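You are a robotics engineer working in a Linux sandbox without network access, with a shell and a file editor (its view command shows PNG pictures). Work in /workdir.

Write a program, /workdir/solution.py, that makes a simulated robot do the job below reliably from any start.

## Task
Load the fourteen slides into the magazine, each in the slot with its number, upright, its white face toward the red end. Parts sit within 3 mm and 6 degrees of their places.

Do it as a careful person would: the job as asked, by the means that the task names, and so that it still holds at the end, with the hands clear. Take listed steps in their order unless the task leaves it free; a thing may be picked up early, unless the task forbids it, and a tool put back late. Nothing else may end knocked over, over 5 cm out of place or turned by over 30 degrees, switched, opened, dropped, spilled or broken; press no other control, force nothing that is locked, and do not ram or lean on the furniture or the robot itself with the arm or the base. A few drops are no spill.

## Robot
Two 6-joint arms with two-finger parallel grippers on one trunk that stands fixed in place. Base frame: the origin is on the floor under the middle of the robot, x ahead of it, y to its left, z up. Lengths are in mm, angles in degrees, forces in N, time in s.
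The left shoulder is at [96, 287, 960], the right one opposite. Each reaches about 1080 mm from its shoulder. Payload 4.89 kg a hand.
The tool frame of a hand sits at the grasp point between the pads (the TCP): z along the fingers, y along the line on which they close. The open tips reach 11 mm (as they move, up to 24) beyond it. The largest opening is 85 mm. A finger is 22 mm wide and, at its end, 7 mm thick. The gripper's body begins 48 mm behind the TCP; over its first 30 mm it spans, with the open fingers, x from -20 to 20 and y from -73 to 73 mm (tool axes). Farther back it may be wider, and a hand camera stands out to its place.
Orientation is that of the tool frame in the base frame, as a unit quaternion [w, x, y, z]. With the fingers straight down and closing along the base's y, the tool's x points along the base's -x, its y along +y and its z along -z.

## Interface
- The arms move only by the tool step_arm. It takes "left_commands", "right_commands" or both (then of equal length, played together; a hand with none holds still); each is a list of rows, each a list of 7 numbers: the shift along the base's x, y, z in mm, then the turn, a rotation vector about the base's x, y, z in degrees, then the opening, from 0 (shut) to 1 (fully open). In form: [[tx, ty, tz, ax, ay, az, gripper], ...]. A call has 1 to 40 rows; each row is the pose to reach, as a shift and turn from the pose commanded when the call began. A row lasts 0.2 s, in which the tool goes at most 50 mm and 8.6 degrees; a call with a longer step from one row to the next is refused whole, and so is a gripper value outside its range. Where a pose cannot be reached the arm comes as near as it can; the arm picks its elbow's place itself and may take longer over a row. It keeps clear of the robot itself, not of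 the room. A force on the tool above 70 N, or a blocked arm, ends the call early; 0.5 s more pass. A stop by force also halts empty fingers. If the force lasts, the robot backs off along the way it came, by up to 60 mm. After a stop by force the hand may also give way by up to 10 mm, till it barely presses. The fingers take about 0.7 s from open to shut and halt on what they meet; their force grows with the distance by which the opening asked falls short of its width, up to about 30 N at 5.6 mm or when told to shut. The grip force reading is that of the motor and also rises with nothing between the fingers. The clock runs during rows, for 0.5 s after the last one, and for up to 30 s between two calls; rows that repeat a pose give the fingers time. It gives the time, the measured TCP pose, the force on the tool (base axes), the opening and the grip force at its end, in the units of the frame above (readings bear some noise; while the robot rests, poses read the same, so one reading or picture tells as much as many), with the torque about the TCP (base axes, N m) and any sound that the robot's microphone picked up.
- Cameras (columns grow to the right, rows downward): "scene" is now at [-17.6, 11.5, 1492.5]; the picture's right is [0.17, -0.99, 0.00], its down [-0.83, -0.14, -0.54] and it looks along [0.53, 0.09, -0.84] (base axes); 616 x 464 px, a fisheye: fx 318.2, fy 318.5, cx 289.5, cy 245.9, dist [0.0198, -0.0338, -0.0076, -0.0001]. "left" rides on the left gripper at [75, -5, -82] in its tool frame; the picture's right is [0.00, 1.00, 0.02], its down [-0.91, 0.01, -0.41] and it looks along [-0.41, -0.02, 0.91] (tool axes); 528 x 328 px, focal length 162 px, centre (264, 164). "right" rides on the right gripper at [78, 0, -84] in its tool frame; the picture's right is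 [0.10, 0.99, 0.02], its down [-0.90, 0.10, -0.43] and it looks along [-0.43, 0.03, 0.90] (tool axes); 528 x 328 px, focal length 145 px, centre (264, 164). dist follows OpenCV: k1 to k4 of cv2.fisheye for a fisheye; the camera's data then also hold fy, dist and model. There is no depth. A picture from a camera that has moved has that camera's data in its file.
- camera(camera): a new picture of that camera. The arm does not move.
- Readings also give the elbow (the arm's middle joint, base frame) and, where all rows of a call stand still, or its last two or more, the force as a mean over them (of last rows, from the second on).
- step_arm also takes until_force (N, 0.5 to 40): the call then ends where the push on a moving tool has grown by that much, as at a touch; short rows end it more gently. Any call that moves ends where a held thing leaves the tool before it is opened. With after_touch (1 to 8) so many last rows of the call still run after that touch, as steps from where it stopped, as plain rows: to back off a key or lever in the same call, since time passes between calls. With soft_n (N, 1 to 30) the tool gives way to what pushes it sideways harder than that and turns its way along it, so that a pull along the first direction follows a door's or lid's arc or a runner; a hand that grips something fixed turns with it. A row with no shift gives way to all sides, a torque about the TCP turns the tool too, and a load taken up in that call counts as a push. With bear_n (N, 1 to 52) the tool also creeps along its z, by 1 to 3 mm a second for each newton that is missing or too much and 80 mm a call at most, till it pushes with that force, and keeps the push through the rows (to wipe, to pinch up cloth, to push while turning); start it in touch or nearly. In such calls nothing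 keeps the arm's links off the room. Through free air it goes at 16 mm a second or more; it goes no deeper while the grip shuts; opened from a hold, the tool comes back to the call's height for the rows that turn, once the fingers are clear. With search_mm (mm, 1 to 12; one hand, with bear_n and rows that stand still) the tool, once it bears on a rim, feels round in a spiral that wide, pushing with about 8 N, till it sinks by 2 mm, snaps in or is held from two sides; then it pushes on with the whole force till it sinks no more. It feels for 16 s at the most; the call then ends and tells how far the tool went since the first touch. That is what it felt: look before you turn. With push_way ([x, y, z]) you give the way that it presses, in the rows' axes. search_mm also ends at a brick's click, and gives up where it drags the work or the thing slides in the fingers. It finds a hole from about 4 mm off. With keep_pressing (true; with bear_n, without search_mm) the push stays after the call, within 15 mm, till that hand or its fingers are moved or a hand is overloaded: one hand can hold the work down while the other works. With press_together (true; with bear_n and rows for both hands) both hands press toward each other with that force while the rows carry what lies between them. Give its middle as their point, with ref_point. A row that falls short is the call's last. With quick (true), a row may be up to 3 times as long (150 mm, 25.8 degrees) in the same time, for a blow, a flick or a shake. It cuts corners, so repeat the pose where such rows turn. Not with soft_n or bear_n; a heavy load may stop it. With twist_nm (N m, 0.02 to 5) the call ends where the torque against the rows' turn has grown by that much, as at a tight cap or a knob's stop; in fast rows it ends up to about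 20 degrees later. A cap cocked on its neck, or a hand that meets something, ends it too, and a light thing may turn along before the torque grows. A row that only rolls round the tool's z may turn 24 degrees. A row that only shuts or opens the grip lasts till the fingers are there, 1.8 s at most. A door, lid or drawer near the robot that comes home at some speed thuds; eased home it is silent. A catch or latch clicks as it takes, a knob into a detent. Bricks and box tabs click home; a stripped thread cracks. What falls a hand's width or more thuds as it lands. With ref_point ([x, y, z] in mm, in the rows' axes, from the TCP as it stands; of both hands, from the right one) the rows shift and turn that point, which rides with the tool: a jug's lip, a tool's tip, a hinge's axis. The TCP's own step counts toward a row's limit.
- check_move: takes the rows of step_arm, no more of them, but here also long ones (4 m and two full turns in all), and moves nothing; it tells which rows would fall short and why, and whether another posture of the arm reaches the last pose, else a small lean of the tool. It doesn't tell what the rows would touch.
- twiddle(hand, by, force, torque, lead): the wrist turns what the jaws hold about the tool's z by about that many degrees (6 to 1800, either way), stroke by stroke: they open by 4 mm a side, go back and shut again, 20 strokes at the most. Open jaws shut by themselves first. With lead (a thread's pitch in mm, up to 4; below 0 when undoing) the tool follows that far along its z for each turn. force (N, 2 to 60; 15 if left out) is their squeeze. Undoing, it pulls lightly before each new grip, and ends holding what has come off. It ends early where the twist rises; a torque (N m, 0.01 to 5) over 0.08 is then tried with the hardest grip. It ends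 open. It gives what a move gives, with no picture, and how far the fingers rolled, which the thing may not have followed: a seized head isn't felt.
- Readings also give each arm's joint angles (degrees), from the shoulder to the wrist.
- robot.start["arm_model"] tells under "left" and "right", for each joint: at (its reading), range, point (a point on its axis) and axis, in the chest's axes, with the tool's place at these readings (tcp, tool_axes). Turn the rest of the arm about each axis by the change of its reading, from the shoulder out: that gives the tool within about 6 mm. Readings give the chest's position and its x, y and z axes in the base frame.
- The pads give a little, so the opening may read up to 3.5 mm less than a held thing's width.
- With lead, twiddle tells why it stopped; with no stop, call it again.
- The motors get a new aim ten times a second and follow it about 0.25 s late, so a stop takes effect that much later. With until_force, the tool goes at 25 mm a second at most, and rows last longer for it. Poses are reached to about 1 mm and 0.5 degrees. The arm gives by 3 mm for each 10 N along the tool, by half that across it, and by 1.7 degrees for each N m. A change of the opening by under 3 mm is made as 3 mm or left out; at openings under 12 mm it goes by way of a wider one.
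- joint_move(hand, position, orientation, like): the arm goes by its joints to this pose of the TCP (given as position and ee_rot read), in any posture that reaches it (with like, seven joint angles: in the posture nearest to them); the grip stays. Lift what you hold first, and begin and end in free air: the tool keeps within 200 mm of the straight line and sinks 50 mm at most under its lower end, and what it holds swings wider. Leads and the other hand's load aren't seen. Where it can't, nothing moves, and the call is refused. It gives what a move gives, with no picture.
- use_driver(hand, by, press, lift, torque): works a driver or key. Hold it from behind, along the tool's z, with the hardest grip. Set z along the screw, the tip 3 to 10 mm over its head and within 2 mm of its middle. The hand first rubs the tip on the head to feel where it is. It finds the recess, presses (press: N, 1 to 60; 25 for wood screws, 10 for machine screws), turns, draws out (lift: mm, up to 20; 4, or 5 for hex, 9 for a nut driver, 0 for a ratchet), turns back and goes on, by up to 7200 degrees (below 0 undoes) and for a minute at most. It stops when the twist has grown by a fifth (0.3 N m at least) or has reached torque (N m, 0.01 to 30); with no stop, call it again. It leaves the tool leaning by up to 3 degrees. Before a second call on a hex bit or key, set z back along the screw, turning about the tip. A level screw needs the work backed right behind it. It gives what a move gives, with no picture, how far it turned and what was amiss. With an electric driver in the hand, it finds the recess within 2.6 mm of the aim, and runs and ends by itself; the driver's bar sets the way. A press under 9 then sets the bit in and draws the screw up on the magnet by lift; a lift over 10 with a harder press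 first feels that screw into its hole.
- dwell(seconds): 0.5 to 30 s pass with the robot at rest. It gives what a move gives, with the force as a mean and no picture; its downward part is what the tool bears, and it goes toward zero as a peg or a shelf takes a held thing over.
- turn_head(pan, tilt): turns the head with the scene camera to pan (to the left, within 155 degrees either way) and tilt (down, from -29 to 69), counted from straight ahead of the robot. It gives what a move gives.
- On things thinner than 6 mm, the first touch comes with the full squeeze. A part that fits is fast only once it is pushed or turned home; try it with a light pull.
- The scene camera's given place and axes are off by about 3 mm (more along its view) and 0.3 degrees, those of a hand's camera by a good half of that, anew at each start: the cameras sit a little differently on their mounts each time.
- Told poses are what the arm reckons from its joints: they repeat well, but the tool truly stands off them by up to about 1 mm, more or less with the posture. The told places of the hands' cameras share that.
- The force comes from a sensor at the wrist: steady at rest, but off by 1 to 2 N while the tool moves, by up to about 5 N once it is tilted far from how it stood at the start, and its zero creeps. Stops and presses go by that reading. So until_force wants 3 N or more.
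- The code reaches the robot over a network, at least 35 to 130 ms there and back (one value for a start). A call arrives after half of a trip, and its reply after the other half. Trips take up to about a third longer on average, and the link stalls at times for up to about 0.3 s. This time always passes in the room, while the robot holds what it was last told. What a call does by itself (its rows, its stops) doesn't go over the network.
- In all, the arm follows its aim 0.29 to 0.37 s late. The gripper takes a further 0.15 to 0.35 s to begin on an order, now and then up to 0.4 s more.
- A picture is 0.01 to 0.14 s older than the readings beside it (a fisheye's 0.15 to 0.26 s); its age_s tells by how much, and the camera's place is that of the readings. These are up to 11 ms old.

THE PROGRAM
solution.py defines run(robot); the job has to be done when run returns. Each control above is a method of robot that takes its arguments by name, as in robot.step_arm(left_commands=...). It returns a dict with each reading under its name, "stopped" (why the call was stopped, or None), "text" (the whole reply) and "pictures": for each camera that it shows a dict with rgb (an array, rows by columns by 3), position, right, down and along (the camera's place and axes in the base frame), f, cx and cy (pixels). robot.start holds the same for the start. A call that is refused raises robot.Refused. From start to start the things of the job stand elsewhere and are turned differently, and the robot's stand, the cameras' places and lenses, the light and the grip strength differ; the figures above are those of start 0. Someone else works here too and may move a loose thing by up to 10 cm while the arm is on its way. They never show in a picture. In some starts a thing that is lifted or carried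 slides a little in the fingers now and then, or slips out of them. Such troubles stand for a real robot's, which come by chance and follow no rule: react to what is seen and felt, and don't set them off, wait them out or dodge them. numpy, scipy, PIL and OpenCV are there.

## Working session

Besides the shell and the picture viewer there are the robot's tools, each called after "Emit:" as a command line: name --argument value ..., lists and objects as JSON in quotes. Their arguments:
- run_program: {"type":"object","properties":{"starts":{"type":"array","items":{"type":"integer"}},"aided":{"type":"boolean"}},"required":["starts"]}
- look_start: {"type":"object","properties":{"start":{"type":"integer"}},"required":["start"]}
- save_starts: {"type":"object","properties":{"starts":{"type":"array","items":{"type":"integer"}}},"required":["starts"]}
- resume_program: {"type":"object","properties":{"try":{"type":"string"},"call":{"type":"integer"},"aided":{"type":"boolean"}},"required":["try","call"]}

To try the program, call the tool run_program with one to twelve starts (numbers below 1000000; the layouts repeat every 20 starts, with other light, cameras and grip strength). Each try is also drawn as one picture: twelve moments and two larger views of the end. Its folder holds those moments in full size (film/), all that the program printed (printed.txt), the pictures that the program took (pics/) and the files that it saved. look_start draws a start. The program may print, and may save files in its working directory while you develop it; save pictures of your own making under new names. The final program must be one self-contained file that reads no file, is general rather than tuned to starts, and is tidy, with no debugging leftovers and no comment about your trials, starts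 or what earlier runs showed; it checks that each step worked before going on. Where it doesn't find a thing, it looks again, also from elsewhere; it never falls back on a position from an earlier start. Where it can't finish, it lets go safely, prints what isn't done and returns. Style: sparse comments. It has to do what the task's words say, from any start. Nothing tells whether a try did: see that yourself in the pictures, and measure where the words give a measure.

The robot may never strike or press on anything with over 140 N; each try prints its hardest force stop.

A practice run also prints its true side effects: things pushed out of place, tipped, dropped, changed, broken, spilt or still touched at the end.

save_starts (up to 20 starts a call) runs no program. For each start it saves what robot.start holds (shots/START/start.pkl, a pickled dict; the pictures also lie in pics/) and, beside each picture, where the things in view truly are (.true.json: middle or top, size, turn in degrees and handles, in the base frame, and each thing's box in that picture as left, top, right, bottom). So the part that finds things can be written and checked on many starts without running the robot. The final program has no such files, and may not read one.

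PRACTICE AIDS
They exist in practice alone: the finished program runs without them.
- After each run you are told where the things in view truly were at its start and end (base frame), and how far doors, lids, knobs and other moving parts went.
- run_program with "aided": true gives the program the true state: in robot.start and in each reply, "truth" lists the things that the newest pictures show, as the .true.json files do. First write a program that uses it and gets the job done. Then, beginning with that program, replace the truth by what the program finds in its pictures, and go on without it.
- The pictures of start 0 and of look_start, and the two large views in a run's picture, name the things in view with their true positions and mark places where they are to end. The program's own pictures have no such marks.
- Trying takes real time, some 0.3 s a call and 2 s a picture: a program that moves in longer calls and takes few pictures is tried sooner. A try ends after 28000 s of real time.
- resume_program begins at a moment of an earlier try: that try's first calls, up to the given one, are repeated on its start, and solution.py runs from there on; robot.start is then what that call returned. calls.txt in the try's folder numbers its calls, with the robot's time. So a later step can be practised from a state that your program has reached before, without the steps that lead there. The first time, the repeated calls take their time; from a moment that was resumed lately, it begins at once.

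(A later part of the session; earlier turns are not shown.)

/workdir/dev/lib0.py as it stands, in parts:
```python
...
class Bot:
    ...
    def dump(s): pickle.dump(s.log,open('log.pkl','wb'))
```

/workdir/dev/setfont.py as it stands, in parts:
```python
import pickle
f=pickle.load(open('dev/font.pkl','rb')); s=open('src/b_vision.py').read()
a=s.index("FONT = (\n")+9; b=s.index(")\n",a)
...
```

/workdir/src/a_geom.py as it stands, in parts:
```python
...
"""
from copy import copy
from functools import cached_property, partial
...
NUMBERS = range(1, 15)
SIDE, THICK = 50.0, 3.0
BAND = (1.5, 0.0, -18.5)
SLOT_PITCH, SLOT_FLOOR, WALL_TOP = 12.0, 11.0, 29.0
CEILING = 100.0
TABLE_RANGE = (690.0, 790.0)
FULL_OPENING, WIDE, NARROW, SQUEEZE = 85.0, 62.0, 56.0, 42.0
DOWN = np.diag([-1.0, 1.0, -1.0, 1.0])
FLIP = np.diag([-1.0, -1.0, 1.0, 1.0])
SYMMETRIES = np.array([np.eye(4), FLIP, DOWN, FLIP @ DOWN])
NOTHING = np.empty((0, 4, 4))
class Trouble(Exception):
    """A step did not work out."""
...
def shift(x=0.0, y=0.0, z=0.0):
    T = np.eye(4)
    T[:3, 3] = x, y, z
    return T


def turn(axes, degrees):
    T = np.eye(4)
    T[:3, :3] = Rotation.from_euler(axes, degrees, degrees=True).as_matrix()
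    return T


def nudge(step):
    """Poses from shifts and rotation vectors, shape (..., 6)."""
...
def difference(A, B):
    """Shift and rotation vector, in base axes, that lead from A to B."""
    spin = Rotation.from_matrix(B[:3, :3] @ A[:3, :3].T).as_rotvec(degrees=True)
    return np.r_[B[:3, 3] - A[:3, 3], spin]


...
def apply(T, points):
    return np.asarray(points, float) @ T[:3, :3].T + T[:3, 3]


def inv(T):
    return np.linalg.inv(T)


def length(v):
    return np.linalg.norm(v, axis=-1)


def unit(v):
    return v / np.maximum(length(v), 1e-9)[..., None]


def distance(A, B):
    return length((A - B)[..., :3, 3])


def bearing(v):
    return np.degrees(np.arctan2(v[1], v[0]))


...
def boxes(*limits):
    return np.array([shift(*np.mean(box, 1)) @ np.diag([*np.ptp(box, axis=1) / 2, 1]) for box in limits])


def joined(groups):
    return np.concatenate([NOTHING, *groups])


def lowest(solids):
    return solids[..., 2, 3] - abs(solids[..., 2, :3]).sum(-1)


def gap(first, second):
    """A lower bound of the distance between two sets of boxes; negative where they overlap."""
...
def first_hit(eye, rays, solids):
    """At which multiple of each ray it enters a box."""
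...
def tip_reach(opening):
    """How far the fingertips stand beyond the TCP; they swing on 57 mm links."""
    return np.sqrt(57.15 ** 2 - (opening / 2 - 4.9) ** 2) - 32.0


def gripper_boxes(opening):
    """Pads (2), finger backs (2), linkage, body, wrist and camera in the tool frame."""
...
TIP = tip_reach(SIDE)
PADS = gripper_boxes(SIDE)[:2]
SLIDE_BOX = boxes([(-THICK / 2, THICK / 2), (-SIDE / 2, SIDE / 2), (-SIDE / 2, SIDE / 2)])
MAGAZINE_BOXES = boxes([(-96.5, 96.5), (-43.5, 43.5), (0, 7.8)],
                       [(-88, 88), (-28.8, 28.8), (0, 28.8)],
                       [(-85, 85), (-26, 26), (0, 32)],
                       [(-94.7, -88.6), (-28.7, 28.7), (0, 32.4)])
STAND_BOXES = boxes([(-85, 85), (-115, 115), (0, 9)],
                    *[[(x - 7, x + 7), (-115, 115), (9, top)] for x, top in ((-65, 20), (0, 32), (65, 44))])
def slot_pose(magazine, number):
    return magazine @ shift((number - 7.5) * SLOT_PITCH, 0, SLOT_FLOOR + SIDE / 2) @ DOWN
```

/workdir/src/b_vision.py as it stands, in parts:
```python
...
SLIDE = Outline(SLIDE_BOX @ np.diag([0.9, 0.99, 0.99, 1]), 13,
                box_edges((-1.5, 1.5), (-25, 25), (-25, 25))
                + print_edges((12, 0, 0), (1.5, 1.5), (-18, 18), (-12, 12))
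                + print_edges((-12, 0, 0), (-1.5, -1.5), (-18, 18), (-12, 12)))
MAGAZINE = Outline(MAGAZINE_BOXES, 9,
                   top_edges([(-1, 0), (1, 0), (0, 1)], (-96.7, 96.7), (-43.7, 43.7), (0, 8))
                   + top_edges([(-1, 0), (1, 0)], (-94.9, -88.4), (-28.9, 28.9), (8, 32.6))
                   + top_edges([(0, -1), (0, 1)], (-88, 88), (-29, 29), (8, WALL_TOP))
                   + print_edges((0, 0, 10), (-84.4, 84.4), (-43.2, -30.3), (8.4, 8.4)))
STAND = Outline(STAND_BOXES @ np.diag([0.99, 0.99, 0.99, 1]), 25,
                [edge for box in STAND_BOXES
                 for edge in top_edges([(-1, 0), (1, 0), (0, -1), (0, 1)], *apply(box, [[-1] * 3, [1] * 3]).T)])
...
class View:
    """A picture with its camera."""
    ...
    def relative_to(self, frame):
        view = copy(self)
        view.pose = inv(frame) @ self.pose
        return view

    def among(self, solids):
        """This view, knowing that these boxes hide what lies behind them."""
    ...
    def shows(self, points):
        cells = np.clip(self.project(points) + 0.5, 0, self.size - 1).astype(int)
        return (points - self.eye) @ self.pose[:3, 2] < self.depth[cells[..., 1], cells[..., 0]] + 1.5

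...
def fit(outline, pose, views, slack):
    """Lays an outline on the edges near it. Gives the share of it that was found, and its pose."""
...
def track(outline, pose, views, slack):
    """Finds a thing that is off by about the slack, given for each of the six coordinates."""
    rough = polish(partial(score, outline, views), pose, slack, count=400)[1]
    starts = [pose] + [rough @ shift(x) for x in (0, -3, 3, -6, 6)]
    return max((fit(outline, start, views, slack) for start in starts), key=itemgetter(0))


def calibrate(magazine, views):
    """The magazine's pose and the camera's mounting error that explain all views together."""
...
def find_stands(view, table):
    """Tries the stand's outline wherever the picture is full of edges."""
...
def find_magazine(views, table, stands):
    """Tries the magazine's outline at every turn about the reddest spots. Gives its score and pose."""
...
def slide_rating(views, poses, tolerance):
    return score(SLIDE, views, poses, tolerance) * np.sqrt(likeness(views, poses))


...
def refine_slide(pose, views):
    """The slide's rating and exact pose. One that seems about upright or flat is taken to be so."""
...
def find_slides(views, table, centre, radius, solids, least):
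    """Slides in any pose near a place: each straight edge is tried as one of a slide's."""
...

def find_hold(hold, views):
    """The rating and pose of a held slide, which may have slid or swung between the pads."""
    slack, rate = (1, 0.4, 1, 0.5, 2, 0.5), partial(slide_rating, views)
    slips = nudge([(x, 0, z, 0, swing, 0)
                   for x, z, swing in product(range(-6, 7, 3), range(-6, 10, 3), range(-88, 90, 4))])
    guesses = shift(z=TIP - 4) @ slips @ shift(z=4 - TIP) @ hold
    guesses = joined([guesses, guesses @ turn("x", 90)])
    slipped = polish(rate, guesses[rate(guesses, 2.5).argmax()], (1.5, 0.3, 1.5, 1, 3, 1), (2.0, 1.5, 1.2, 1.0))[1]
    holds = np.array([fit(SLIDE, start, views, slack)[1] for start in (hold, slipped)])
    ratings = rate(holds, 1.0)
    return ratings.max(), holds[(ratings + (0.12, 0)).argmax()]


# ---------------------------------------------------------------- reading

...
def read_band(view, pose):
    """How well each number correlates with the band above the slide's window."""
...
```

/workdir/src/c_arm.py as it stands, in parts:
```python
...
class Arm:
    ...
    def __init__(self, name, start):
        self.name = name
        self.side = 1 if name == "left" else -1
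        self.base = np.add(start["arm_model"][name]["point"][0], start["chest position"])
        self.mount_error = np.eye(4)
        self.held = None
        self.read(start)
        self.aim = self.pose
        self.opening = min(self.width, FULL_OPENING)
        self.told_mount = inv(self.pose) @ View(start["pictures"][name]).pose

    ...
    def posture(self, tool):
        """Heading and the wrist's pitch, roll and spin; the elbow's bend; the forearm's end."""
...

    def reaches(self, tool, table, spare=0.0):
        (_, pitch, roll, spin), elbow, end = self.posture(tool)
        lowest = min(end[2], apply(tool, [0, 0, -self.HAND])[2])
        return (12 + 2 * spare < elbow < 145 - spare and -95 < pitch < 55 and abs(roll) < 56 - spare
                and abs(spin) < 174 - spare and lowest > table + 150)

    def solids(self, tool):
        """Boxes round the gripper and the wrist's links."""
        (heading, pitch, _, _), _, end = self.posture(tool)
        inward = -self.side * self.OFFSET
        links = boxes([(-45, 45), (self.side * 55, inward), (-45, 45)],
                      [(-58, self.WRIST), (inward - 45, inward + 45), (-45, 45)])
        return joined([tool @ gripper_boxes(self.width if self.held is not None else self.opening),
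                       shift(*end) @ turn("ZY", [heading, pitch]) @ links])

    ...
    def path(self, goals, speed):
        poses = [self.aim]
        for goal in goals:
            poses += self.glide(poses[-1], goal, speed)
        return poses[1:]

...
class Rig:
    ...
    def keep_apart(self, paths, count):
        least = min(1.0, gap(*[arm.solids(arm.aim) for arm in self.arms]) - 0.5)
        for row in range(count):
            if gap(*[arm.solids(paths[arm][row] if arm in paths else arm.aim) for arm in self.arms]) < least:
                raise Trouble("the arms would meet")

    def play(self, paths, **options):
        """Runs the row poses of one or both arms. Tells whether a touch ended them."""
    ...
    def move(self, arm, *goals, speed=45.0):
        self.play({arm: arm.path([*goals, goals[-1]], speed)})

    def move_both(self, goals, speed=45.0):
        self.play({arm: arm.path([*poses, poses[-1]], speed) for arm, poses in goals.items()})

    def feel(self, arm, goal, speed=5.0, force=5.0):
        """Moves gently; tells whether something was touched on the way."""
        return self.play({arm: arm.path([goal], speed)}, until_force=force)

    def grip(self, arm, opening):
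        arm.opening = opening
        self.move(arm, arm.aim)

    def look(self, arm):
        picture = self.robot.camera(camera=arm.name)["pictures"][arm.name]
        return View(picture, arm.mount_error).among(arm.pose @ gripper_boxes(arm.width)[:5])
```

```bash
cd /workdir && python - <<'E'
s=open('src/b_vision.py').read()
a=s.index("def find_hold"); b=s.index("# ---------------------------------------------------------------- reading")
s=s[:a]+'''def find_hold(hold, views):
    """The rating and pose of a held slide, which may have slid or swung between the pads."""
    x, z, swing = np.mgrid[-6:7:2, -5:9, -60:61:2].reshape(3, -1)
    guesses = shift(z=TIP - 4) @ nudge(np.transpose([x, 0 * x, z, 0 * x, swing, 0 * x])) @ shift(z=4 - TIP) @ hold
    guesses = joined([guesses, guesses @ turn("x", 90)])
    odds = np.exp(-0.06 * abs(x) - 0.02 * abs(z) - 0.05 * np.sqrt(abs(swing).clip(0, 9)))
    best = guesses[(slide_rating(views, guesses, 1.0) * np.r_[odds, 0.9 * odds]).argmax()]
    hold = fit(SLIDE, best, views, (0.6, 0.4, 0.7, 0.5, 1, 0.5))[1]
    return slide_rating(views, hold[None], 1.0)[0], hold


'''+s[b:]
s+='''

def facing(eye, pose):
    """The cosine of the angle at which the white face is seen."""
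    return unit(eye - apply(pose, BAND)) @ pose[:3, 0]


class Slide:
    """A slide's pose, the views that it rests on, and the evidence for each number."""

    def __init__(self, pose, views):
        self.pose, self.views = pose, views
        self.evidence = np.zeros(len(NUMBERS))

    def read(self, view, pose):
        """Takes in what the view shows of the number. Gives the pose, turned to agree with the print."""
        for turned in pose @ SYMMETRIES:
            if facing(view.eye, turned) > 0.4 and view.shows(apply(turned, BAND)):
                match = read_band(view, turned)
                if match.max() > 0.8:
                    self.evidence -= np.log(1 - match.clip(0) ** 2)
                    return turned
        return pose

    def number(self, seated):
        """The number, once it stands out from all others."""
        merits = self.evidence - 0.7 * np.isin(NUMBERS, list(seated))
        second, first = np.argsort(merits)[-2:]
        return NUMBERS[first] if self.evidence.any() and merits[first] - merits[second] > 0.5 else None


'''
open('src/b_vision.py','w').write(s)
E
cat > src/d_plan.py <<'E'
# ---------------------------------------------------------------- planning

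def contact(holds):
    """The area of a slide's edge that lies under a pad. A hold is the slide's pose in the tool frame."""
    spots = np.mgrid[-24.5:25, -1:2, 1:2].reshape(3, -1)
    normals = holds[..., :3, 0]
    points = np.stack([unit(np.cross(normals, (0, 1, 0))), normals, holds[..., :3, 3]], axis=-1) @ spots
    return ((abs(points[..., 0, :]) < 11) & (points[..., 2, :] < TIP)).sum(-1)


def firm(holds):
    """Whether a hold still works when it comes out a little off."""
    return np.minimum(*[contact(shift(x, 0, 2.5) @ holds) for x in (-2.5, 2.5)]) >= 12


def edge_holds():
    """All ways to hold a slide by two opposite edges, the plainest first, and a cost for each."""
    options = []
    for (across, depth), lean, along, flip, quarter in product(
            ((0, 1.2), (0, 6), (-8, 1.2), (8, 1.2)), range(0, 360, 15), (-19, -16.2, -8, 0, 8, 16.2, 19),
            (0, 180), (0, 90)):
        hold = shift(across, 0, TIP - depth) @ turn("y", lean) @ shift(z=along) @ turn("ZX", [flip, quarter])
        if contact(hold) >= 14 and lowest(hold @ SLIDE_BOX)[0] > -12:
            cost = (0.2 * abs(across) + 0.4 * abs(along - 16.2 * np.cos(np.radians(lean))) + 0.02 * quarter
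                    + 0.1 * abs((lean + 45) % 90 - 45) + max(0, 28 - contact(hold)))
            options.append((cost, hold))
    return map(np.array, zip(*sorted(options, key=itemgetter(0))))


HOLD_COSTS, HOLDS = edge_holds()


def release_height(holds):
    """How far over its seat a slide is let go, so that the pads stay above its neighbours."""
    pads = (DOWN @ inv(holds))[..., None, :, :] @ PADS
    return np.maximum(SIDE / 2 + 1 - lowest(pads).min(-1), 0)


def backed(tool, height):
    """The pose from which open fingers come down past the gripped edges."""
    closing = tool[:3, 1]
    return shift(*height * unit((0, 0, 1) - closing[2] * closing)) @ tool


def eye_pose(arm, target, azimuth, away, height, tilt):
    """The tool pose that puts the hand's camera so far before and above a point."""
    return (shift(*target) @ turn("z", azimuth) @ shift(-away, 0, height) @ turn("y", -tilt) @ DOWN
            @ shift(*-arm.told_mount[:3, 3]))


def reading_holds(arm, count=8000):
    """Slide poses in the tool frame that show the white face to the hand's camera, the clearest first."""
    random = np.random.default_rng(0)
    places = unit(random.uniform((-0.9, -0.6, 1), (0.9, 0.6, 1), (count, 3))) * random.uniform(90, 150, (count, 1))
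    poses = nudge(np.c_[places, Rotation.from_quat(random.normal(size=(count, 4))).as_rotvec(degrees=True)])
    merits = -(poses[:, :3, 0] * places).sum(1) / length(places) ** 2
    return arm.told_mount @ poses[np.argsort(-merits)[:count // 4]]


def partners(hold, others, room):
    """Those of the other holds in which the second hand keeps clear of the first."""
    tools = hold @ inv(others)
    opened, closed = gripper_boxes(WIDE), gripper_boxes(SIDE)
    first = joined([opened, closed[:4]])
    second = joined([first, shift(z=-35) @ opened, shift(z=-70) @ opened])
    for k in np.flatnonzero((tools[:, 2, 2] > -0.2) & (tools[:, 2, 2] < 0.65)):
        if gap(first, tools[k] @ opened) > room and gap(first, tools[k] @ second) > room:
            yield others[k]


class Bench:
    """What is known of the things on the table, and the poses that follow from it."""

    def __init__(self, arms):
        self.arms = arms
        self.table = np.mean(TABLE_RANGE)
        self.middle = self.magazine = None
        self.stands, self.loose, self.seated = [], [], set()
        self.setbacks = []

    def fixtures(self):
        return joined([self.magazine @ MAGAZINE_BOXES, self.loaded(self.magazine),
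                       *[stand @ STAND_BOXES for stand in self.stands]])

    def loaded(self, magazine):
        return joined(slot_pose(magazine, number) @ SLIDE_BOX for number in self.seated)

    def obstacles(self, without=None):
        return joined([self.fixtures(), *[slide.pose @ SLIDE_BOX for slide in self.loose if slide is not without]])

    def nearest_arms(self, place):
        return sorted(self.arms, key=lambda arm: -arm.side * (place[1] - self.middle[1]))

    def allows(self, arm, *tools):
        """Whether the arm reaches the poses without unwinding its wrist, and its forearm stays over the work."""
        if not all(arm.reaches(tool, self.table) for tool in tools):
            return False
        angles, _, ends = map(np.array, zip(*map(arm.posture, tools)))
        ahead, aside = (ends - self.middle).T[:2]
        return np.ptp(angles[:, 3]) < 90 and (abs(aside) < 370 + np.clip(1.5 * (ahead + 275), 0, 170)).all()

    def bare_spot(self):
        """A place near the magazine with nothing round it."""
        centre = self.magazine[:3, 3]
        places = centre + np.mgrid[-220:1:20, -200:201:20, :1].reshape(3, -1).T
        obstacles, probe = self.obstacles(), boxes([(-1, 1), (-1, 1), (0, CEILING)])
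        return min(places, key=lambda place: length(place - centre) + 0.4 * abs(place[1])
                   + 3 * max(0, 75 - gap(shift(*place) @ probe, obstacles)))

    def failures(self, slide):
        return [tool for pose, tool in self.setbacks if distance(pose, slide.pose) < 10]

    def next_slide(self):
        """What lies on the magazine comes first, then what stands, from the lowest, then what lies, from the top."""
        def rank(slide):
            standing = abs(slide.pose[2, 0]) < 0.1
            return (len(self.failures(slide)), gap(slide.pose @ SLIDE_BOX, self.magazine @ MAGAZINE_SPACE) > 0,
                    not standing, slide.pose[1, 3] < self.middle[1], slide.pose[2, 3] * (1 if standing else -1))

        return min((slide for slide in self.loose if len(self.failures(slide)) < 5), key=rank, default=None)

    def plan_survey(self, centre, swing):
        """An arm and its poses for two slanting views of a place and one from above."""
        ways = [stand[:3, 0] * np.sign(stand[0, 0]) for stand in self.stands if length(stand[:3, 3] - centre) < 120]
        azimuth = bearing([*ways, centre][0]) + swing
        for arm in self.nearest_arms(centre):
            slanting = [eye_pose(arm, centre, azimuth + offset, 165, 220, tilt)
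                        for tilt in (22, 45) for offset in (-25, 25, -60, 60, -95, 95)]
            steep = [eye_pose(arm, centre, bearing(centre - arm.base), away, 250, tilt)
                     for away, tilt in ((30, 0), (50, 20), (100, 35), (200, 45), (-70, 0))]
            slanting, steep = ([tool for tool in tools if self.allows(arm, tool)] for tools in (slanting, steep))
            if len(slanting) >= 2 and steep:
                return arm, slanting[:2] + steep[:1]
        raise Trouble("a place is out of the hands' sight")

    def plan_peek(self, pose, arms):
        """An arm and its pose for a close look at the band of a standing slide."""
        obstacles, gripper = self.obstacles(), gripper_boxes(WIDE)
        for arm, tilt, swing in product(arms, (0, 20, 35, -20), (0, -18, 18, -36, 36)):
            tool = eye_pose(arm, apply(pose, BAND), bearing(-pose[:3, 0]) + swing, 76, 116, tilt)
            if self.allows(arm, tool, shift(z=40) @ tool) and gap(tool @ gripper, obstacles) > 3:
                return arm, tool
        return None

    def plan_release(self, arm, hold, number):
        """The tool pose at which a slide is let go in its slot."""
        if release_height(hold) > 14:
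            return None
        tool = shift(z=release_height(hold)) @ slot_pose(self.magazine, number) @ inv(hold)
        if self.allows(arm, tool, shift(z=80) @ tool) and gap(tool @ gripper_boxes(WIDE)[4:], self.fixtures()) > 4:
            return tool
        return None

    def plan_pick(self, slide):
        """The arm, hold and opening with which a slide is best taken."""
        number = slide.number(self.seated) or np.mean(NUMBERS)
        obstacles, failures = self.obstacles(slide), self.failures(slide)
        tools = slide.pose @ inv(HOLDS)
        leans = np.degrees(np.arccos(np.clip(-tools[:, 2, 2], -1, 1)))
        costs = HOLD_COSTS + 0.2 * leans + 3 * (HOLDS[:, 0, 0] < -0.5)
        for failure in failures:
            costs += 25 * (abs(tools[:, :3, 1] @ failure[:3, 1]) > 0.9) / (1 + distance(tools, failure) / 10)
        possible = (leans < 50) & (lowest(tools[:, None] @ PADS).min(1) > self.table - 3)
        best = (np.inf, None)
        for k in filter(possible.__getitem__, np.argsort(costs)):
            for extra, arm in zip((0, 12), self.nearest_arms(slide.pose[:3, 3])):
                cost = costs[k] + extra
                if cost >= best[0] or not self.allows(arm, tools[k], backed(tools[k], 60), shift(z=100) @ tools[k]):
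                    continue
                cost += 40 * (self.plan_release(arm, HOLDS[k], number) is None)
                for opening in (WIDE, NARROW):
                    if cost < best[0]:
                        swept = joined(backed(tools[k], height) @ gripper_boxes(opening) for height in (4, 40))
                        room = gap(swept, obstacles)
                        total = cost + WIDE - opening + 8 * max(0, 2.5 - room) + 30 * max(0, -room)
                        if room > -3 and total < best[0]:
                            best = (total, (arm, HOLDS[k], opening))
        if best[1] is None:
            raise Trouble("a slide cannot be gripped where it lies")
        return best[1]

    def plan_meeting(self, holds):
        """A pose of the slide in the air at which each arm can take up its hold."""
        left, right = (holds[arm][2, :3] for arm in self.arms)
        down, across = unit(left + right), unit(right - left)
        frame = np.eye(4)
        frame[:3, :3] = np.cross(across, -down), across, -down
        for height, pitch, yaw, roll in product((85, 135), (10, 35), (0, -20, 20, -40, 40), (0, -10, 10)):
            pose = shift(*self.spot) @ shift(z=height) @ turn("ZYX", [yaw, -pitch, roll]) @ frame
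            tools = {arm: pose @ inv(hold) for arm, hold in holds.items()}
            if all(self.allows(arm, tool, tool @ shift(z=-STANDOFF)) for arm, tool in tools.items()):
                first, second = (arm.solids(tool) for arm, tool in tools.items())
                both = joined([first, second])
                if (min(gap(first[6:], second), gap(first, second[6:])) > 5 and gap(both, self.obstacles()) > 15
                        and lowest(both).min() > self.table + 25):
                    return pose
        return None

    def plan_show(self, holder, viewer, hold):
        """The slide's pose and the second hand's hold for a look at the face toward the hold's x."""
        self.spot = self.bare_spot()
        bands = np.array([(3, y, z) for y in (-9, 9) for z in (-20, 20)])
        for other in partners(hold, reading_holds(viewer), 15):
            eye = apply(inv(other), viewer.told_mount[:3, 3])
            grippers = joined([inv(hold) @ gripper_boxes(SIDE), inv(other) @ gripper_boxes(WIDE)[:5]])
            if first_hit(eye, bands - eye, grippers).min() > 1 and gap(SLIDE_BOX, grippers[-5:]) > 12:
                pose = self.plan_meeting({holder: hold, viewer: other})
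                if pose is not None:
                    return pose, other
        raise Trouble("the slide cannot be shown to the other hand")

    def plan_handover(self, giver, taker, number):
        """The slide's pose and the taker's hold: one that fits the slot, or one from which it can be handed back so."""
        self.spot = self.bare_spot()
        holds = HOLDS[firm(HOLDS)]
        fitting = {arm: joined(hold[None] for hold in holds if self.plan_release(arm, hold, number) is not None)
                   for arm in self.arms}

        def meetings(first, hold, second, others):
            for other in partners(hold, others, 2.5):
                pose = self.plan_meeting({first: hold, second: other})
                if pose is not None:
                    yield pose, other

        for pose, other in meetings(giver, giver.held, taker, fitting[taker]):
            return pose, other
        for pose, other in meetings(giver, giver.held, taker, holds):
            if next(meetings(taker, other, giver, fitting[giver]), None):
                return pose, other
        raise Trouble("no handover brings the slide upright")


E
cat > src/e_job.py <<'E'
# ---------------------------------------------------------------- the job

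class Job(Rig):

    def __init__(self, robot):
        super().__init__(robot)
        self.bench = Bench(self.arms)
        self.busy = self.arms[0]

    def travel(self, arm, *goals):
        """Goes by the poses, over everything on the table, and comes down gently to the last."""
        other = self.other(arm)
        if other.held is None and distance(other.aim, other.home) > 20 and goals[-1] is not arm.home:
            self.travel(other, other.home)
        body = joined([gripper_boxes(SIDE), NOTHING if arm.held is None else arm.held @ SLIDE_BOX])
        hang = max(pose[2, 3] - lowest(pose @ body).min() for pose in [arm.aim, *arm.path(goals, 45)])
        start, *above = [shift(z=max(0, self.bench.table + CEILING + hang - pose[2, 3])) @ pose
                         for pose in (arm.aim, *goals)]
        self.move(arm, start, start, *above, speed=45 if arm.held is None else 30)
        if distance(above[-1], goals[-1]) > 0.5:
            self.ease(arm, goals[-1])

    def ease(self, arm, goal):
        if self.feel(arm, goal):
            raise Trouble(f"something is in the way of the {arm.name} hand")

    def park(self):
        for arm in self.arms:
            if distance(arm.aim, arm.home) > 20:
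                self.travel(arm, arm.home)

    def overview(self):
        """Finds the stands and the magazine with the head's camera."""
        bench = self.bench
        self.park()
        findings = []
        for pan, tilt in ((5, 46), (-15, 40), (25, 40), (5, 58)):
            self.robot.turn_head(pan=pan, tilt=tilt)
            view = View(self.robot.camera(camera="scene")["pictures"]["scene"])
            stands = find_stands(view, bench.table)
            share, magazine = find_magazine([view], bench.table, stands)
            if share > 0.5:
                findings.append((len(stands) + share, stands, magazine))
            if share > 0.6 and len(stands) == 2:
                break
        if not findings:
            raise Trouble("the magazine is not to be seen")
        _, bench.stands, bench.magazine = max(findings, key=itemgetter(0))
        bench.middle = np.mean([bench.magazine, *bench.stands], axis=0)[:3, 3]
        bench.loose = []

    def feel_table(self):
        spot = self.bench.bare_spot()
        arm = self.bench.nearest_arms(spot)[0]
        low, high = (shift(*spot[:2], height + tip_reach(0)) @ DOWN for height in TABLE_RANGE)
        arm.opening = 0.0
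        self.travel(arm, high)
        if not self.feel(arm, low):
            raise Trouble("the table was not felt")
        self.bench.table = arm.pose[2, 3] - tip_reach(0) + 0.5
        self.move(arm, shift(z=CEILING) @ arm.aim)
        arm.opening = WIDE

    def calibrate_camera(self, arm):
        bench = self.bench
        for swing in (0, 30, -30):
            centre, views = bench.magazine[:3, 3], []
            for azimuth, *stance in ((-120, 20, 205, 0), (-60, 92, 160, 30), (0, 20, 235, 0),
                                     (60, 92, 160, 30), (120, 20, 205, 0)):
                tool = eye_pose(arm, centre, bearing(centre - arm.base) + azimuth + swing, *stance)
                if bench.allows(arm, tool):
                    self.travel(arm, tool)
                    views.append(self.look(arm))
            if len(views) >= 3:
                share, magazine, error = calibrate(bench.magazine, views)
                if share > 0.85:
                    bench.magazine, arm.mount_error = magazine, error
                    return
            self.overview()
        raise Trouble(f"the {arm.name} camera does not show the magazine")

    def survey(self, centre, swing=0):
        """Looks at a place from three sides and takes in the stand and the slides there."""
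        bench, views = self.bench, []
        arm, tools = bench.plan_survey(centre, swing)
        arm.opening = FULL_OPENING
        for tool in tools:
            self.travel(arm, tool)
            views.append(self.look(arm))
        if not self.follow_fixtures(views, centre):
            self.overview()
            self.follow_fixtures(views, centre)
        found = [pose for pose in find_slides(views, bench.table, centre, 175, bench.fixtures(), 0.5 - abs(swing) / 400)
                 if all(distance(pose, slot_pose(bench.magazine, number)) > 6 for number in bench.seated)]
        bench.loose = [slide for slide in bench.loose if length((slide.pose[:3, 3] - centre)[:2]) > 130
                       and all(distance(slide.pose, pose) > 45 for pose in found)]
        for pose in found:
            upright = max(pose @ SYMMETRIES, key=lambda turned: facing(views[0].eye, turned) - turned[2, 2])
            bench.loose.append(Slide(upright, views))

    def follow_fixtures(self, views, centre):
        """Sharpens the poses of what stands near the middle of the views; tells whether it is still there."""
        bench, shares = self.bench, [1.0]
        for k, stand in enumerate(bench.stands):
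            if length(stand[:3, 3] - centre) < 150:
                share, bench.stands[k] = max((track(STAND, pose, views, (5, 5, 0, 0, 0, 2))
                                              for pose in (stand, stand @ FLIP)), key=itemgetter(0))
                shares.append(share + 0.2)
        if length(bench.magazine[:3, 3] - centre) < 150:
            views = [view.among(bench.loaded(bench.magazine)) for view in views]
            share, bench.magazine = track(MAGAZINE, bench.magazine, views, (4, 4, 0, 0, 0, 1.5))
            shares.append(share)
        return min(shares) > 0.65

    def search(self, place, swing, count):
        """Surveys a place, the stands, the magazine and then the table, until all slides are accounted for."""
        bench = self.bench
        place = np.array([*place[:2], bench.table])
        grid = [bench.middle + (x, y, 0) for x in (-200, 190) for y in range(-400, 401, 200)]
        grid += [bench.middle + (0, y, 0) for y in (-470, 470)]
        visited = []
        while len(visited) < count and not (visited and len(bench.loose) + len(bench.seated) >= len(NUMBERS)):
            groups = [place], [pose[:3, 3] for pose in (*bench.stands, bench.magazine)], grid
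            areas = [area for group in groups for area in sorted(group, key=lambda area: length(area - place))
                     if all(length(area - done) > 50 for done in visited)]
            if not areas:
                return
            visited.append(areas[0])
            try:
                self.survey(areas[0], swing)
            except Trouble as trouble:
                print(f"Looking elsewhere: {trouble}")

    def sight_slide(self, arm, slide):
        """Makes sure that the slide is still there, sharpens its pose and tries to read it."""
        hiding = self.bench.obstacles(slide)
        view = self.look(arm).among(hiding)
        _, pose = refine_slide(slide.pose, [view, *[old.among(hiding) for old in slide.views]])
        if slide_rating([view], pose[None], 2.0)[0] < 0.3:
            raise Trouble("a slide is not where it was seen")
        slide.views = [*slide.views, view]
        slide.pose = slide.read(view, pose)
        return inv(pose) @ slide.pose

    def approach(self, arm, slide, tool):
        """Comes down to a pose near a slide, after a look from above."""
        if length(difference(arm.aim, tool)) > 20:
            tips = lowest(tool @ PADS).min()
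            self.travel(arm, shift(z=max(0, self.bench.table + CEILING - tips)) @ tool)
            self.sight_slide(arm, slide)
        self.ease(arm, tool)
        self.sight_slide(arm, slide)

    def examine(self, slide):
        """Looks for the number on both faces of a standing slide; a face that can't be seen is taken to be white."""
        for _ in range(2):
            plan = self.bench.plan_peek(slide.pose, self.bench.nearest_arms(slide.pose[:3, 3]))
            if plan is None or slide.evidence.any() or slide.pose[2, 2] > -0.85:
                return
            self.busy, tool = plan
            self.busy.opening = WIDE
            self.approach(self.busy, slide, tool)
            if not slide.evidence.any():
                slide.pose = slide.pose @ FLIP

    def close_on(self, arm, pose):
        self.grip(arm, SQUEEZE)
        if abs(arm.width - SIDE) > 3:
            raise Trouble(f"the {arm.name} hand did not get hold of the slide")
        hold = inv(arm.pose) @ pose
        arm.held = shift(y=-hold[1, 3]) @ hold

    def pick(self, slide):
        arm, hold, opening = self.bench.plan_pick(slide)
        self.busy, arm.opening = arm, opening
        tool = slide.pose @ inv(hold)
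        top = 2 * slide.pose[2, 3] - lowest(slide.pose @ SLIDE_BOX)[0]
        self.approach(arm, slide, backed(tool, max(15, top + 6 - lowest(tool @ PADS).min())))
        tool = min(slide.pose @ SYMMETRIES @ inv(hold), key=lambda pose: length(difference(tool, pose)))
        if self.feel(arm, backed(tool, 14), backed(tool, 0 if firm(hold) else -7)):
            self.move(arm, backed(arm.aim, TIP - tip_reach(opening) - 1))
            if not contact(inv(backed(arm.aim, -3)) @ slide.pose):
                raise Trouble("the fingers met something before they were round the slide")
        self.close_on(arm, slide.pose)
        self.bench.loose.remove(slide)
        self.move(arm, shift(z=25) @ arm.aim, speed=10)
        return arm

    def sight_hold(self, arm, slide, *viewers):
        """Sees how the slide sits in the fingers and tries to read it."""
        hiding = joined([self.bench.obstacles(), arm.pose @ gripper_boxes(SIDE)[:5]])
        views = [self.look(viewer).among(hiding).relative_to(arm.pose) for viewer in (arm, *viewers)]
        rating, hold = find_hold(arm.held, views)
        if rating < 0.35:
            raise Trouble("the slide is not to be seen in the fingers")
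        for view in views:
            hold = slide.read(view, hold)
        arm.held = hold

    @contextmanager
    def meeting(self, holder, tool, other_tool):
        """Brings the hands together, and afterwards draws back the one that is empty."""
        other = self.other(holder)
        other.opening = WIDE
        self.travel(holder, tool)
        self.travel(other, other_tool @ shift(z=-STANDOFF))
        try:
            yield
        finally:
            for arm in (other, holder):
                if arm.held is None:
                    self.grip(arm, WIDE)
                    self.move(arm, arm.aim @ shift(z=-STANDOFF), speed=20)

    def show(self, holder, slide, face):
        viewer, hold = self.other(holder), holder.held @ face
        pose, other = self.bench.plan_show(holder, viewer, hold)
        with self.meeting(holder, pose @ inv(hold), pose @ inv(other)):
            self.move(viewer, pose @ inv(other), speed=25)
            self.sight_hold(holder, slide, viewer)

    def identify(self, arm, slide):
        """The number of the held slide, if need be with the help of the other hand's camera."""
        self.sight_hold(arm, slide)
        if not slide.evidence.any() and facing(arm.told_mount[:3, 3], arm.held) > 0:
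            arm.held = arm.held @ FLIP
        for attempt in range(3):
            number = slide.number(self.bench.seated)
            if number is not None:
                return number
            if attempt < 2:
                self.show(arm, slide, FLIP if attempt and not slide.evidence.any() else np.eye(4))
        raise Trouble("a slide's number cannot be read")

    def hand_over(self, giver, slide, number):
        taker = self.other(giver)
        pose, hold = self.bench.plan_handover(giver, taker, number)
        with self.meeting(giver, pose @ inv(giver.held), pose @ inv(hold)):
            self.move(taker, pose @ inv(hold) @ shift(z=-25), speed=25)
            self.sight_hold(giver, slide, taker)
            tool = giver.pose @ giver.held @ inv(hold)
            self.ease(taker, tool @ shift(z=-20), tool)
            self.close_on(taker, giver.pose @ giver.held)
            giver.held, self.busy = None, taker
        self.sight_hold(taker, slide, giver)
        return taker

    def sight_magazine(self, arm):
        """Sharpens the magazine's pose from close by. Gives the view."""
        bench = self.bench
        view = self.look(arm)
        hiding = joined([bench.loaded(bench.magazine), NOTHING if arm.held is None else arm.pose @ arm.held @ SLIDE_BOX])
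        share, magazine = fit(MAGAZINE, bench.magazine, [view.among(hiding)], (0.5, 1.5, 0, 0, 0, 0.5))
        if share < 0.7:
            raise Trouble("the magazine is not where it was seen")
        bench.magazine = magazine
        return view

    def line_up(self, arm, slide, number):
        """Brings the slide over its slot from the magazine's side. Gives the pose at which to let it go."""
        bench = self.bench
        above = shift(z=64) @ slot_pose(bench.magazine, number) @ inv(arm.held)
        aside = apply(inv(bench.magazine), arm.aim[:3, 3])[1].clip(-80, 80)
        beside = shift(*bench.magazine[:3, 1] * aside) @ above
        self.travel(arm, *[beside] * bench.allows(arm, beside, above), above)
        self.sight_magazine(arm)
        self.sight_hold(arm, slide)
        return shift(z=release_height(arm.held)) @ slot_pose(bench.magazine, number) @ inv(arm.held)

    def insert(self, arm, slide, number):
        bench = self.bench
        for offsets in (((0, 0), (0, 1.1), (0, -1.1)), ((0, 0), (0, 2), (0, -2), (2.5, 0), (-2.5, 0))):
            release = self.line_up(arm, slide, number)
            for k, offset in enumerate(offsets):
                goal = shift(*bench.magazine[:3, :2] @ offset) @ release
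                if k:
                    self.move(arm, shift(z=5) @ arm.aim, shift(z=15) @ goal, speed=10)
                self.feel(arm, *[shift(z=42) @ goal] * (k == 0), goal)
                short = arm.pose[2, 3] - goal[2, 3]
                if short < 2.5:
                    self.sight_magazine(arm)
                    arm.held = None
                    self.grip(arm, WIDE)
                    bench.seated.add(number)
                    return
                if short > 18:
                    raise Trouble(f"something lies over slot {number}")
        raise Trouble(f"slide {number} does not go into its slot")

    def inspect(self, numbers):
        """Reads slides in the magazine; only those that show the right number at the right place count as seated."""
        bench = self.bench
        for number in numbers:
            plan = bench.plan_peek(slot_pose(bench.magazine, number), (self.busy, self.other(self.busy)))
            if plan is None:
                continue
            self.busy, tool = plan
            self.busy.opening = WIDE
            self.travel(self.busy, tool)
            view = self.sight_magazine(self.busy)
            match = read_band(view, slot_pose(bench.magazine, number))
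            if match[NUMBERS.index(number)] > max(0.72, match.max() - 0.04):
                bench.seated.add(number)
            else:
                bench.seated.discard(number)

    def load(self, slide):
        bench = self.bench
        self.examine(slide)
        arm = self.pick(slide)
        number = self.identify(arm, slide)
        if number in bench.seated:
            raise Trouble(f"a second slide reads {number}")
        for _ in range(4):
            if bench.plan_release(arm, arm.held, number) is not None:
                break
            arm = self.hand_over(arm, slide, number)
        else:
            raise Trouble(f"slide {number} does not come upright")
        self.insert(arm, slide, number)
        self.inspect([number])
        if number not in bench.seated:
            raise Trouble(f"slide {number} is not seen in its slot")

    def let_go(self):
        """Empties both hands: what one still holds is set down on the bare table."""
        for arm in sorted(self.arms, key=lambda arm: arm.held is not None):
            if arm.held is not None:
                with suppress(Trouble):
                    tool = shift(*self.bench.bare_spot()) @ DOWN
                    sunk = self.bench.table - lowest(tool @ joined([PADS, arm.held @ SLIDE_BOX])).min()
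                    self.travel(arm, shift(z=sunk + 40) @ tool)
                    self.feel(arm, shift(z=sunk - 10) @ tool)
                arm.held = None
            if arm.opening < NARROW:
                self.grip(arm, min(max(NARROW, arm.width + 6), FULL_OPENING))

    def load_all(self):
        bench = self.bench
        self.move_both({arm: [arm.home] for arm in self.arms})
        self.overview()
        self.feel_table()
        self.overview()
        for arm in self.arms:
            self.calibrate_camera(arm)
        for stand in bench.stands:
            self.survey(stand[:3, 3])
        for swing in (0, 30, -30):
            while len(bench.setbacks) < 30 and (slide := bench.next_slide()):
                try:
                    self.load(slide)
                except Trouble as trouble:
                    print(f"Trying again: {trouble}")
                    bench.setbacks.append((slide.pose, self.busy.pose))
                    self.let_go()
                    self.search(self.busy.pose[:3, 3], 0, 8)
            self.inspect(NUMBERS)
            if len(bench.seated) == len(NUMBERS):
                return
            self.search(bench.magazine[:3, 3], swing + 30, 20)


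def run(robot):
    job = Job(robot)
    for step in (job.load_all, job.let_go, job.park):
        try:
            step()
        except Trouble as trouble:
            print(f"Stopped: {trouble}")
    missing = sorted(set(NUMBERS) - job.bench.seated)
    print(f"Not done: slides {missing} are not in their slots." if missing else "All slides are in their slots.")
E
python - <<'E'
s=open('/workdir/src/a_geom.py').read()
s=s.replace("from copy import copy","from contextlib import contextmanager, suppress\nfrom copy import copy")
s=s.replace("CEILING = 100.0","CEILING, STANDOFF = 100.0, 100.0")
s=s.replace("STAND_BOXES = boxes(","MAGAZINE_SPACE = boxes([(-96.5, 96.5), (-43.5, 43.5), (WALL_TOP, CEILING)])\nSTAND_BOXES = boxes(")
open('/workdir/src/a_geom.py','w').write(s)
s=open('/workdir/src/c_arm.py').read()
s=s.replace("        self.mount_error = np.eye(4)\n","        self.home = shift(*self.base + (305, self.side * 115, 90)) @ DOWN\n        self.mount_error = np.eye(4)\n")
a=s.index("    def reaches("); b=s.index("    def solids(")
s=s[:a]+'''    def reaches(self, tool, table):
        (_, pitch, roll, spin), elbow, end = self.posture(tool)
        return (16 < elbow < 143 and -95 < pitch < 55 and abs(roll) < 54 and abs(spin) < 172
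                and min(end[2], apply(tool, [0, 0, -self.HAND])[2]) > table + 150)

'''+s[b:]
s=s.replace('''    def feel(self, arm, goal, speed=5.0, force=5.0):
        """Moves gently; tells whether something was touched on the way."""
        return self.play({arm: arm.path([goal], speed)}, until_force=force)
''','''    def feel(self, arm, *goals):
        """Moves gently; tells whether something was touched on the way."""
        return self.play({arm: arm.path(goals, 5.0)}, until_force=5.0)

    def ease(self, arm, *goals):
        if self.feel(arm, *goals):
            raise Trouble(f"something is in the way of the {arm.name} hand")
''').replace("least = min(1.0,","least = min(-1.0,")
open('/workdir/src/c_arm.py','w').write(s)
s=open('/workdir/src/e_job.py').read()
a=s.index("    def ease("); b=s.index("    def park(")
open('/workdir/src/e_job.py','w').write(s[:a]+s[b:])
E
cat > dev/rec.py <<'E'


import pickle as _pickle, traceback as _tb, sys as _sys, time as _time
np.set_printoptions(suppress=True, precision=1, linewidth=200)
_notes = open('notes.txt', 'w'); _R = []
def _P(*a): print(len(_R[0].log) - 1, *a, file=_notes, flush=True)
def _where():
    f = _sys._getframe(2); o = []
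    while f:
        if isinstance(f.f_locals.get('self'), Job) and f.f_code.co_name not in ('play', 'look', 'load_all', 'load'): o.append(f.f_code.co_name)
        f = f.f_back
    return '/'.join(o[::-1])
class _Rec:
    def __init__(s, robot):
        s._r = robot; s.start = robot.start; s.Refused = robot.Refused; s.log = [('start', {}, robot.start)]
    def __getattr__(s, name):
        f = getattr(s._r, name)
        def call(**kw):
            r = f(**kw); keep = dict(r)
            if name != 'camera': keep.pop('pictures', None); keep.pop('truth', None)
            j = _R[1] if len(_R) > 1 else None; b = j and j.bench
            st = j and dict(mag=b.magazine, stands=list(b.stands), loose=[x.pose for x in b.loose], seated=set(b.seated), table=b.table, held=[a.held for a in j.arms], err=[a.mount_error for a in j.arms], middle=b.middle)
            s.log.append((name, dict(kw, tag=_where(), state=st), keep))
            if r.get('stopped'): _P('STOP', _where(), r['stopped'][:70])
            return r
        return call
def _spy(owner, name, show):
    f = owner[name] if isinstance(owner, dict) else getattr(owner, name)
    def g(*a, **k):
        t = _time.process_time()
        try: r = f(*a, **k)
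        except Trouble as e: _P('TROUBLE', name, e); raise
        m = show(r, *a); t = _time.process_time() - t
        if m is not None: _P(name, m, '(%.0fs)' % t if t > 8 else '')
        return r
    owner.__setitem__(name, g) if isinstance(owner, dict) else setattr(owner, name, g)
def _v(T): return difference(np.eye(4), T)
def _s(T): return '%s n%s z%s' % ((T[:3, 3] - (0, 0, _R[1].bench.table)).round(), T[:3, 0], T[:3, 2])
_G = globals()
_spy(Job, '__init__', lambda r, j, *a: _R.append(j))
_spy(_G, 'calibrate', lambda r, m, v: '%.2f %s %s n=%d' % (r[0], difference(m, r[1]), _v(r[2]), len(v)))
_spy(_G, 'find_magazine', lambda r, *a: '%.2f %s' % (r[0], _v(r[1])))
_spy(_G, 'find_hold', lambda r, h, v: '%.2f d%s n=%d' % (r[0], difference(h, r[1]), len(v)))
_spy(_G, 'read_band', lambda r, *a: '%d %.2f %.2f' % (r.argmax() + 1, r.max(), np.sort(r)[-2]) if r.max() > .6 or 'inspect' in _where() else None)
_spy(_G, 'fit', lambda r, o, p, *a: 'mag %.2f %s' % (r[0], _v(inv(p) @ r[1])[[0, 1, 5]]) if _where().endswith('sight_magazine') else None)
_spy(_G, 'track', lambda r, o, p, *a: '%s %.2f %s' % ('mag' if o is MAGAZINE else 'stand', r[0], difference(p, r[1])[[0, 1, 5]]) if 'calib' not in _where() else None)
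_spy(_G, 'slide_rating', lambda r, v, p, t: 'sight %.2f' % r[0] if _sys._getframe(2).f_code.co_name == 'sight_slide' else None)
_spy(_G, 'find_slides', lambda r, v, t, c, *a: '%s: ' % c.round() + ' '.join('%.2f%s' % (slide_rating(v, p[None], 1.)[0], '' if abs(p[2, 2]) > .99 else _s(p)) for p in r))
_spy(Bench, 'plan_pick', lambda r, b, s: '%s %s %s slide %s' % (r[0].name, _v(r[1]), r[2], _s(s.pose)))
_spy(Bench, 'plan_show', lambda r, *a: '%s %s' % (_s(r[0]), _v(r[1])))
_spy(Bench, 'plan_handover', lambda r, *a: '%s %s' % (_s(r[0]), _v(r[1])))
_spy(Job, 'feel_table', lambda r, j: '%.1f' % j.bench.table)
_spy(Job, 'load', lambda r, j, s: 'DONE %d t=%.0f' % (len(j.bench.seated), [x[2] for x in _R[0].log if 'clock' in x[2]][-1]['clock']))
_run = run
def run(robot):
    rec = _Rec(robot); _R.append(rec)
    try:
        _run(rec)
    except Exception:
        print(_tb.format_exc()[-900:])
    finally:
        _pickle.dump(rec.log, open('rec.pkl', 'wb'))
E
cat > build.sh <<'E'
#!/bin/sh
cd /workdir && cat src/*.py "$@" > solution.py && python -m py_compile solution.py && wc -l solution.py
E
chmod +x build.sh; ./build.sh dev/rec.py; df -h /workdir | tail -1; du -sh runs; python --version
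```

```text
1442 solution.py
/dev/vda        252G  2.3G   79G   3% /
790M	runs
Python 3.13.15
```

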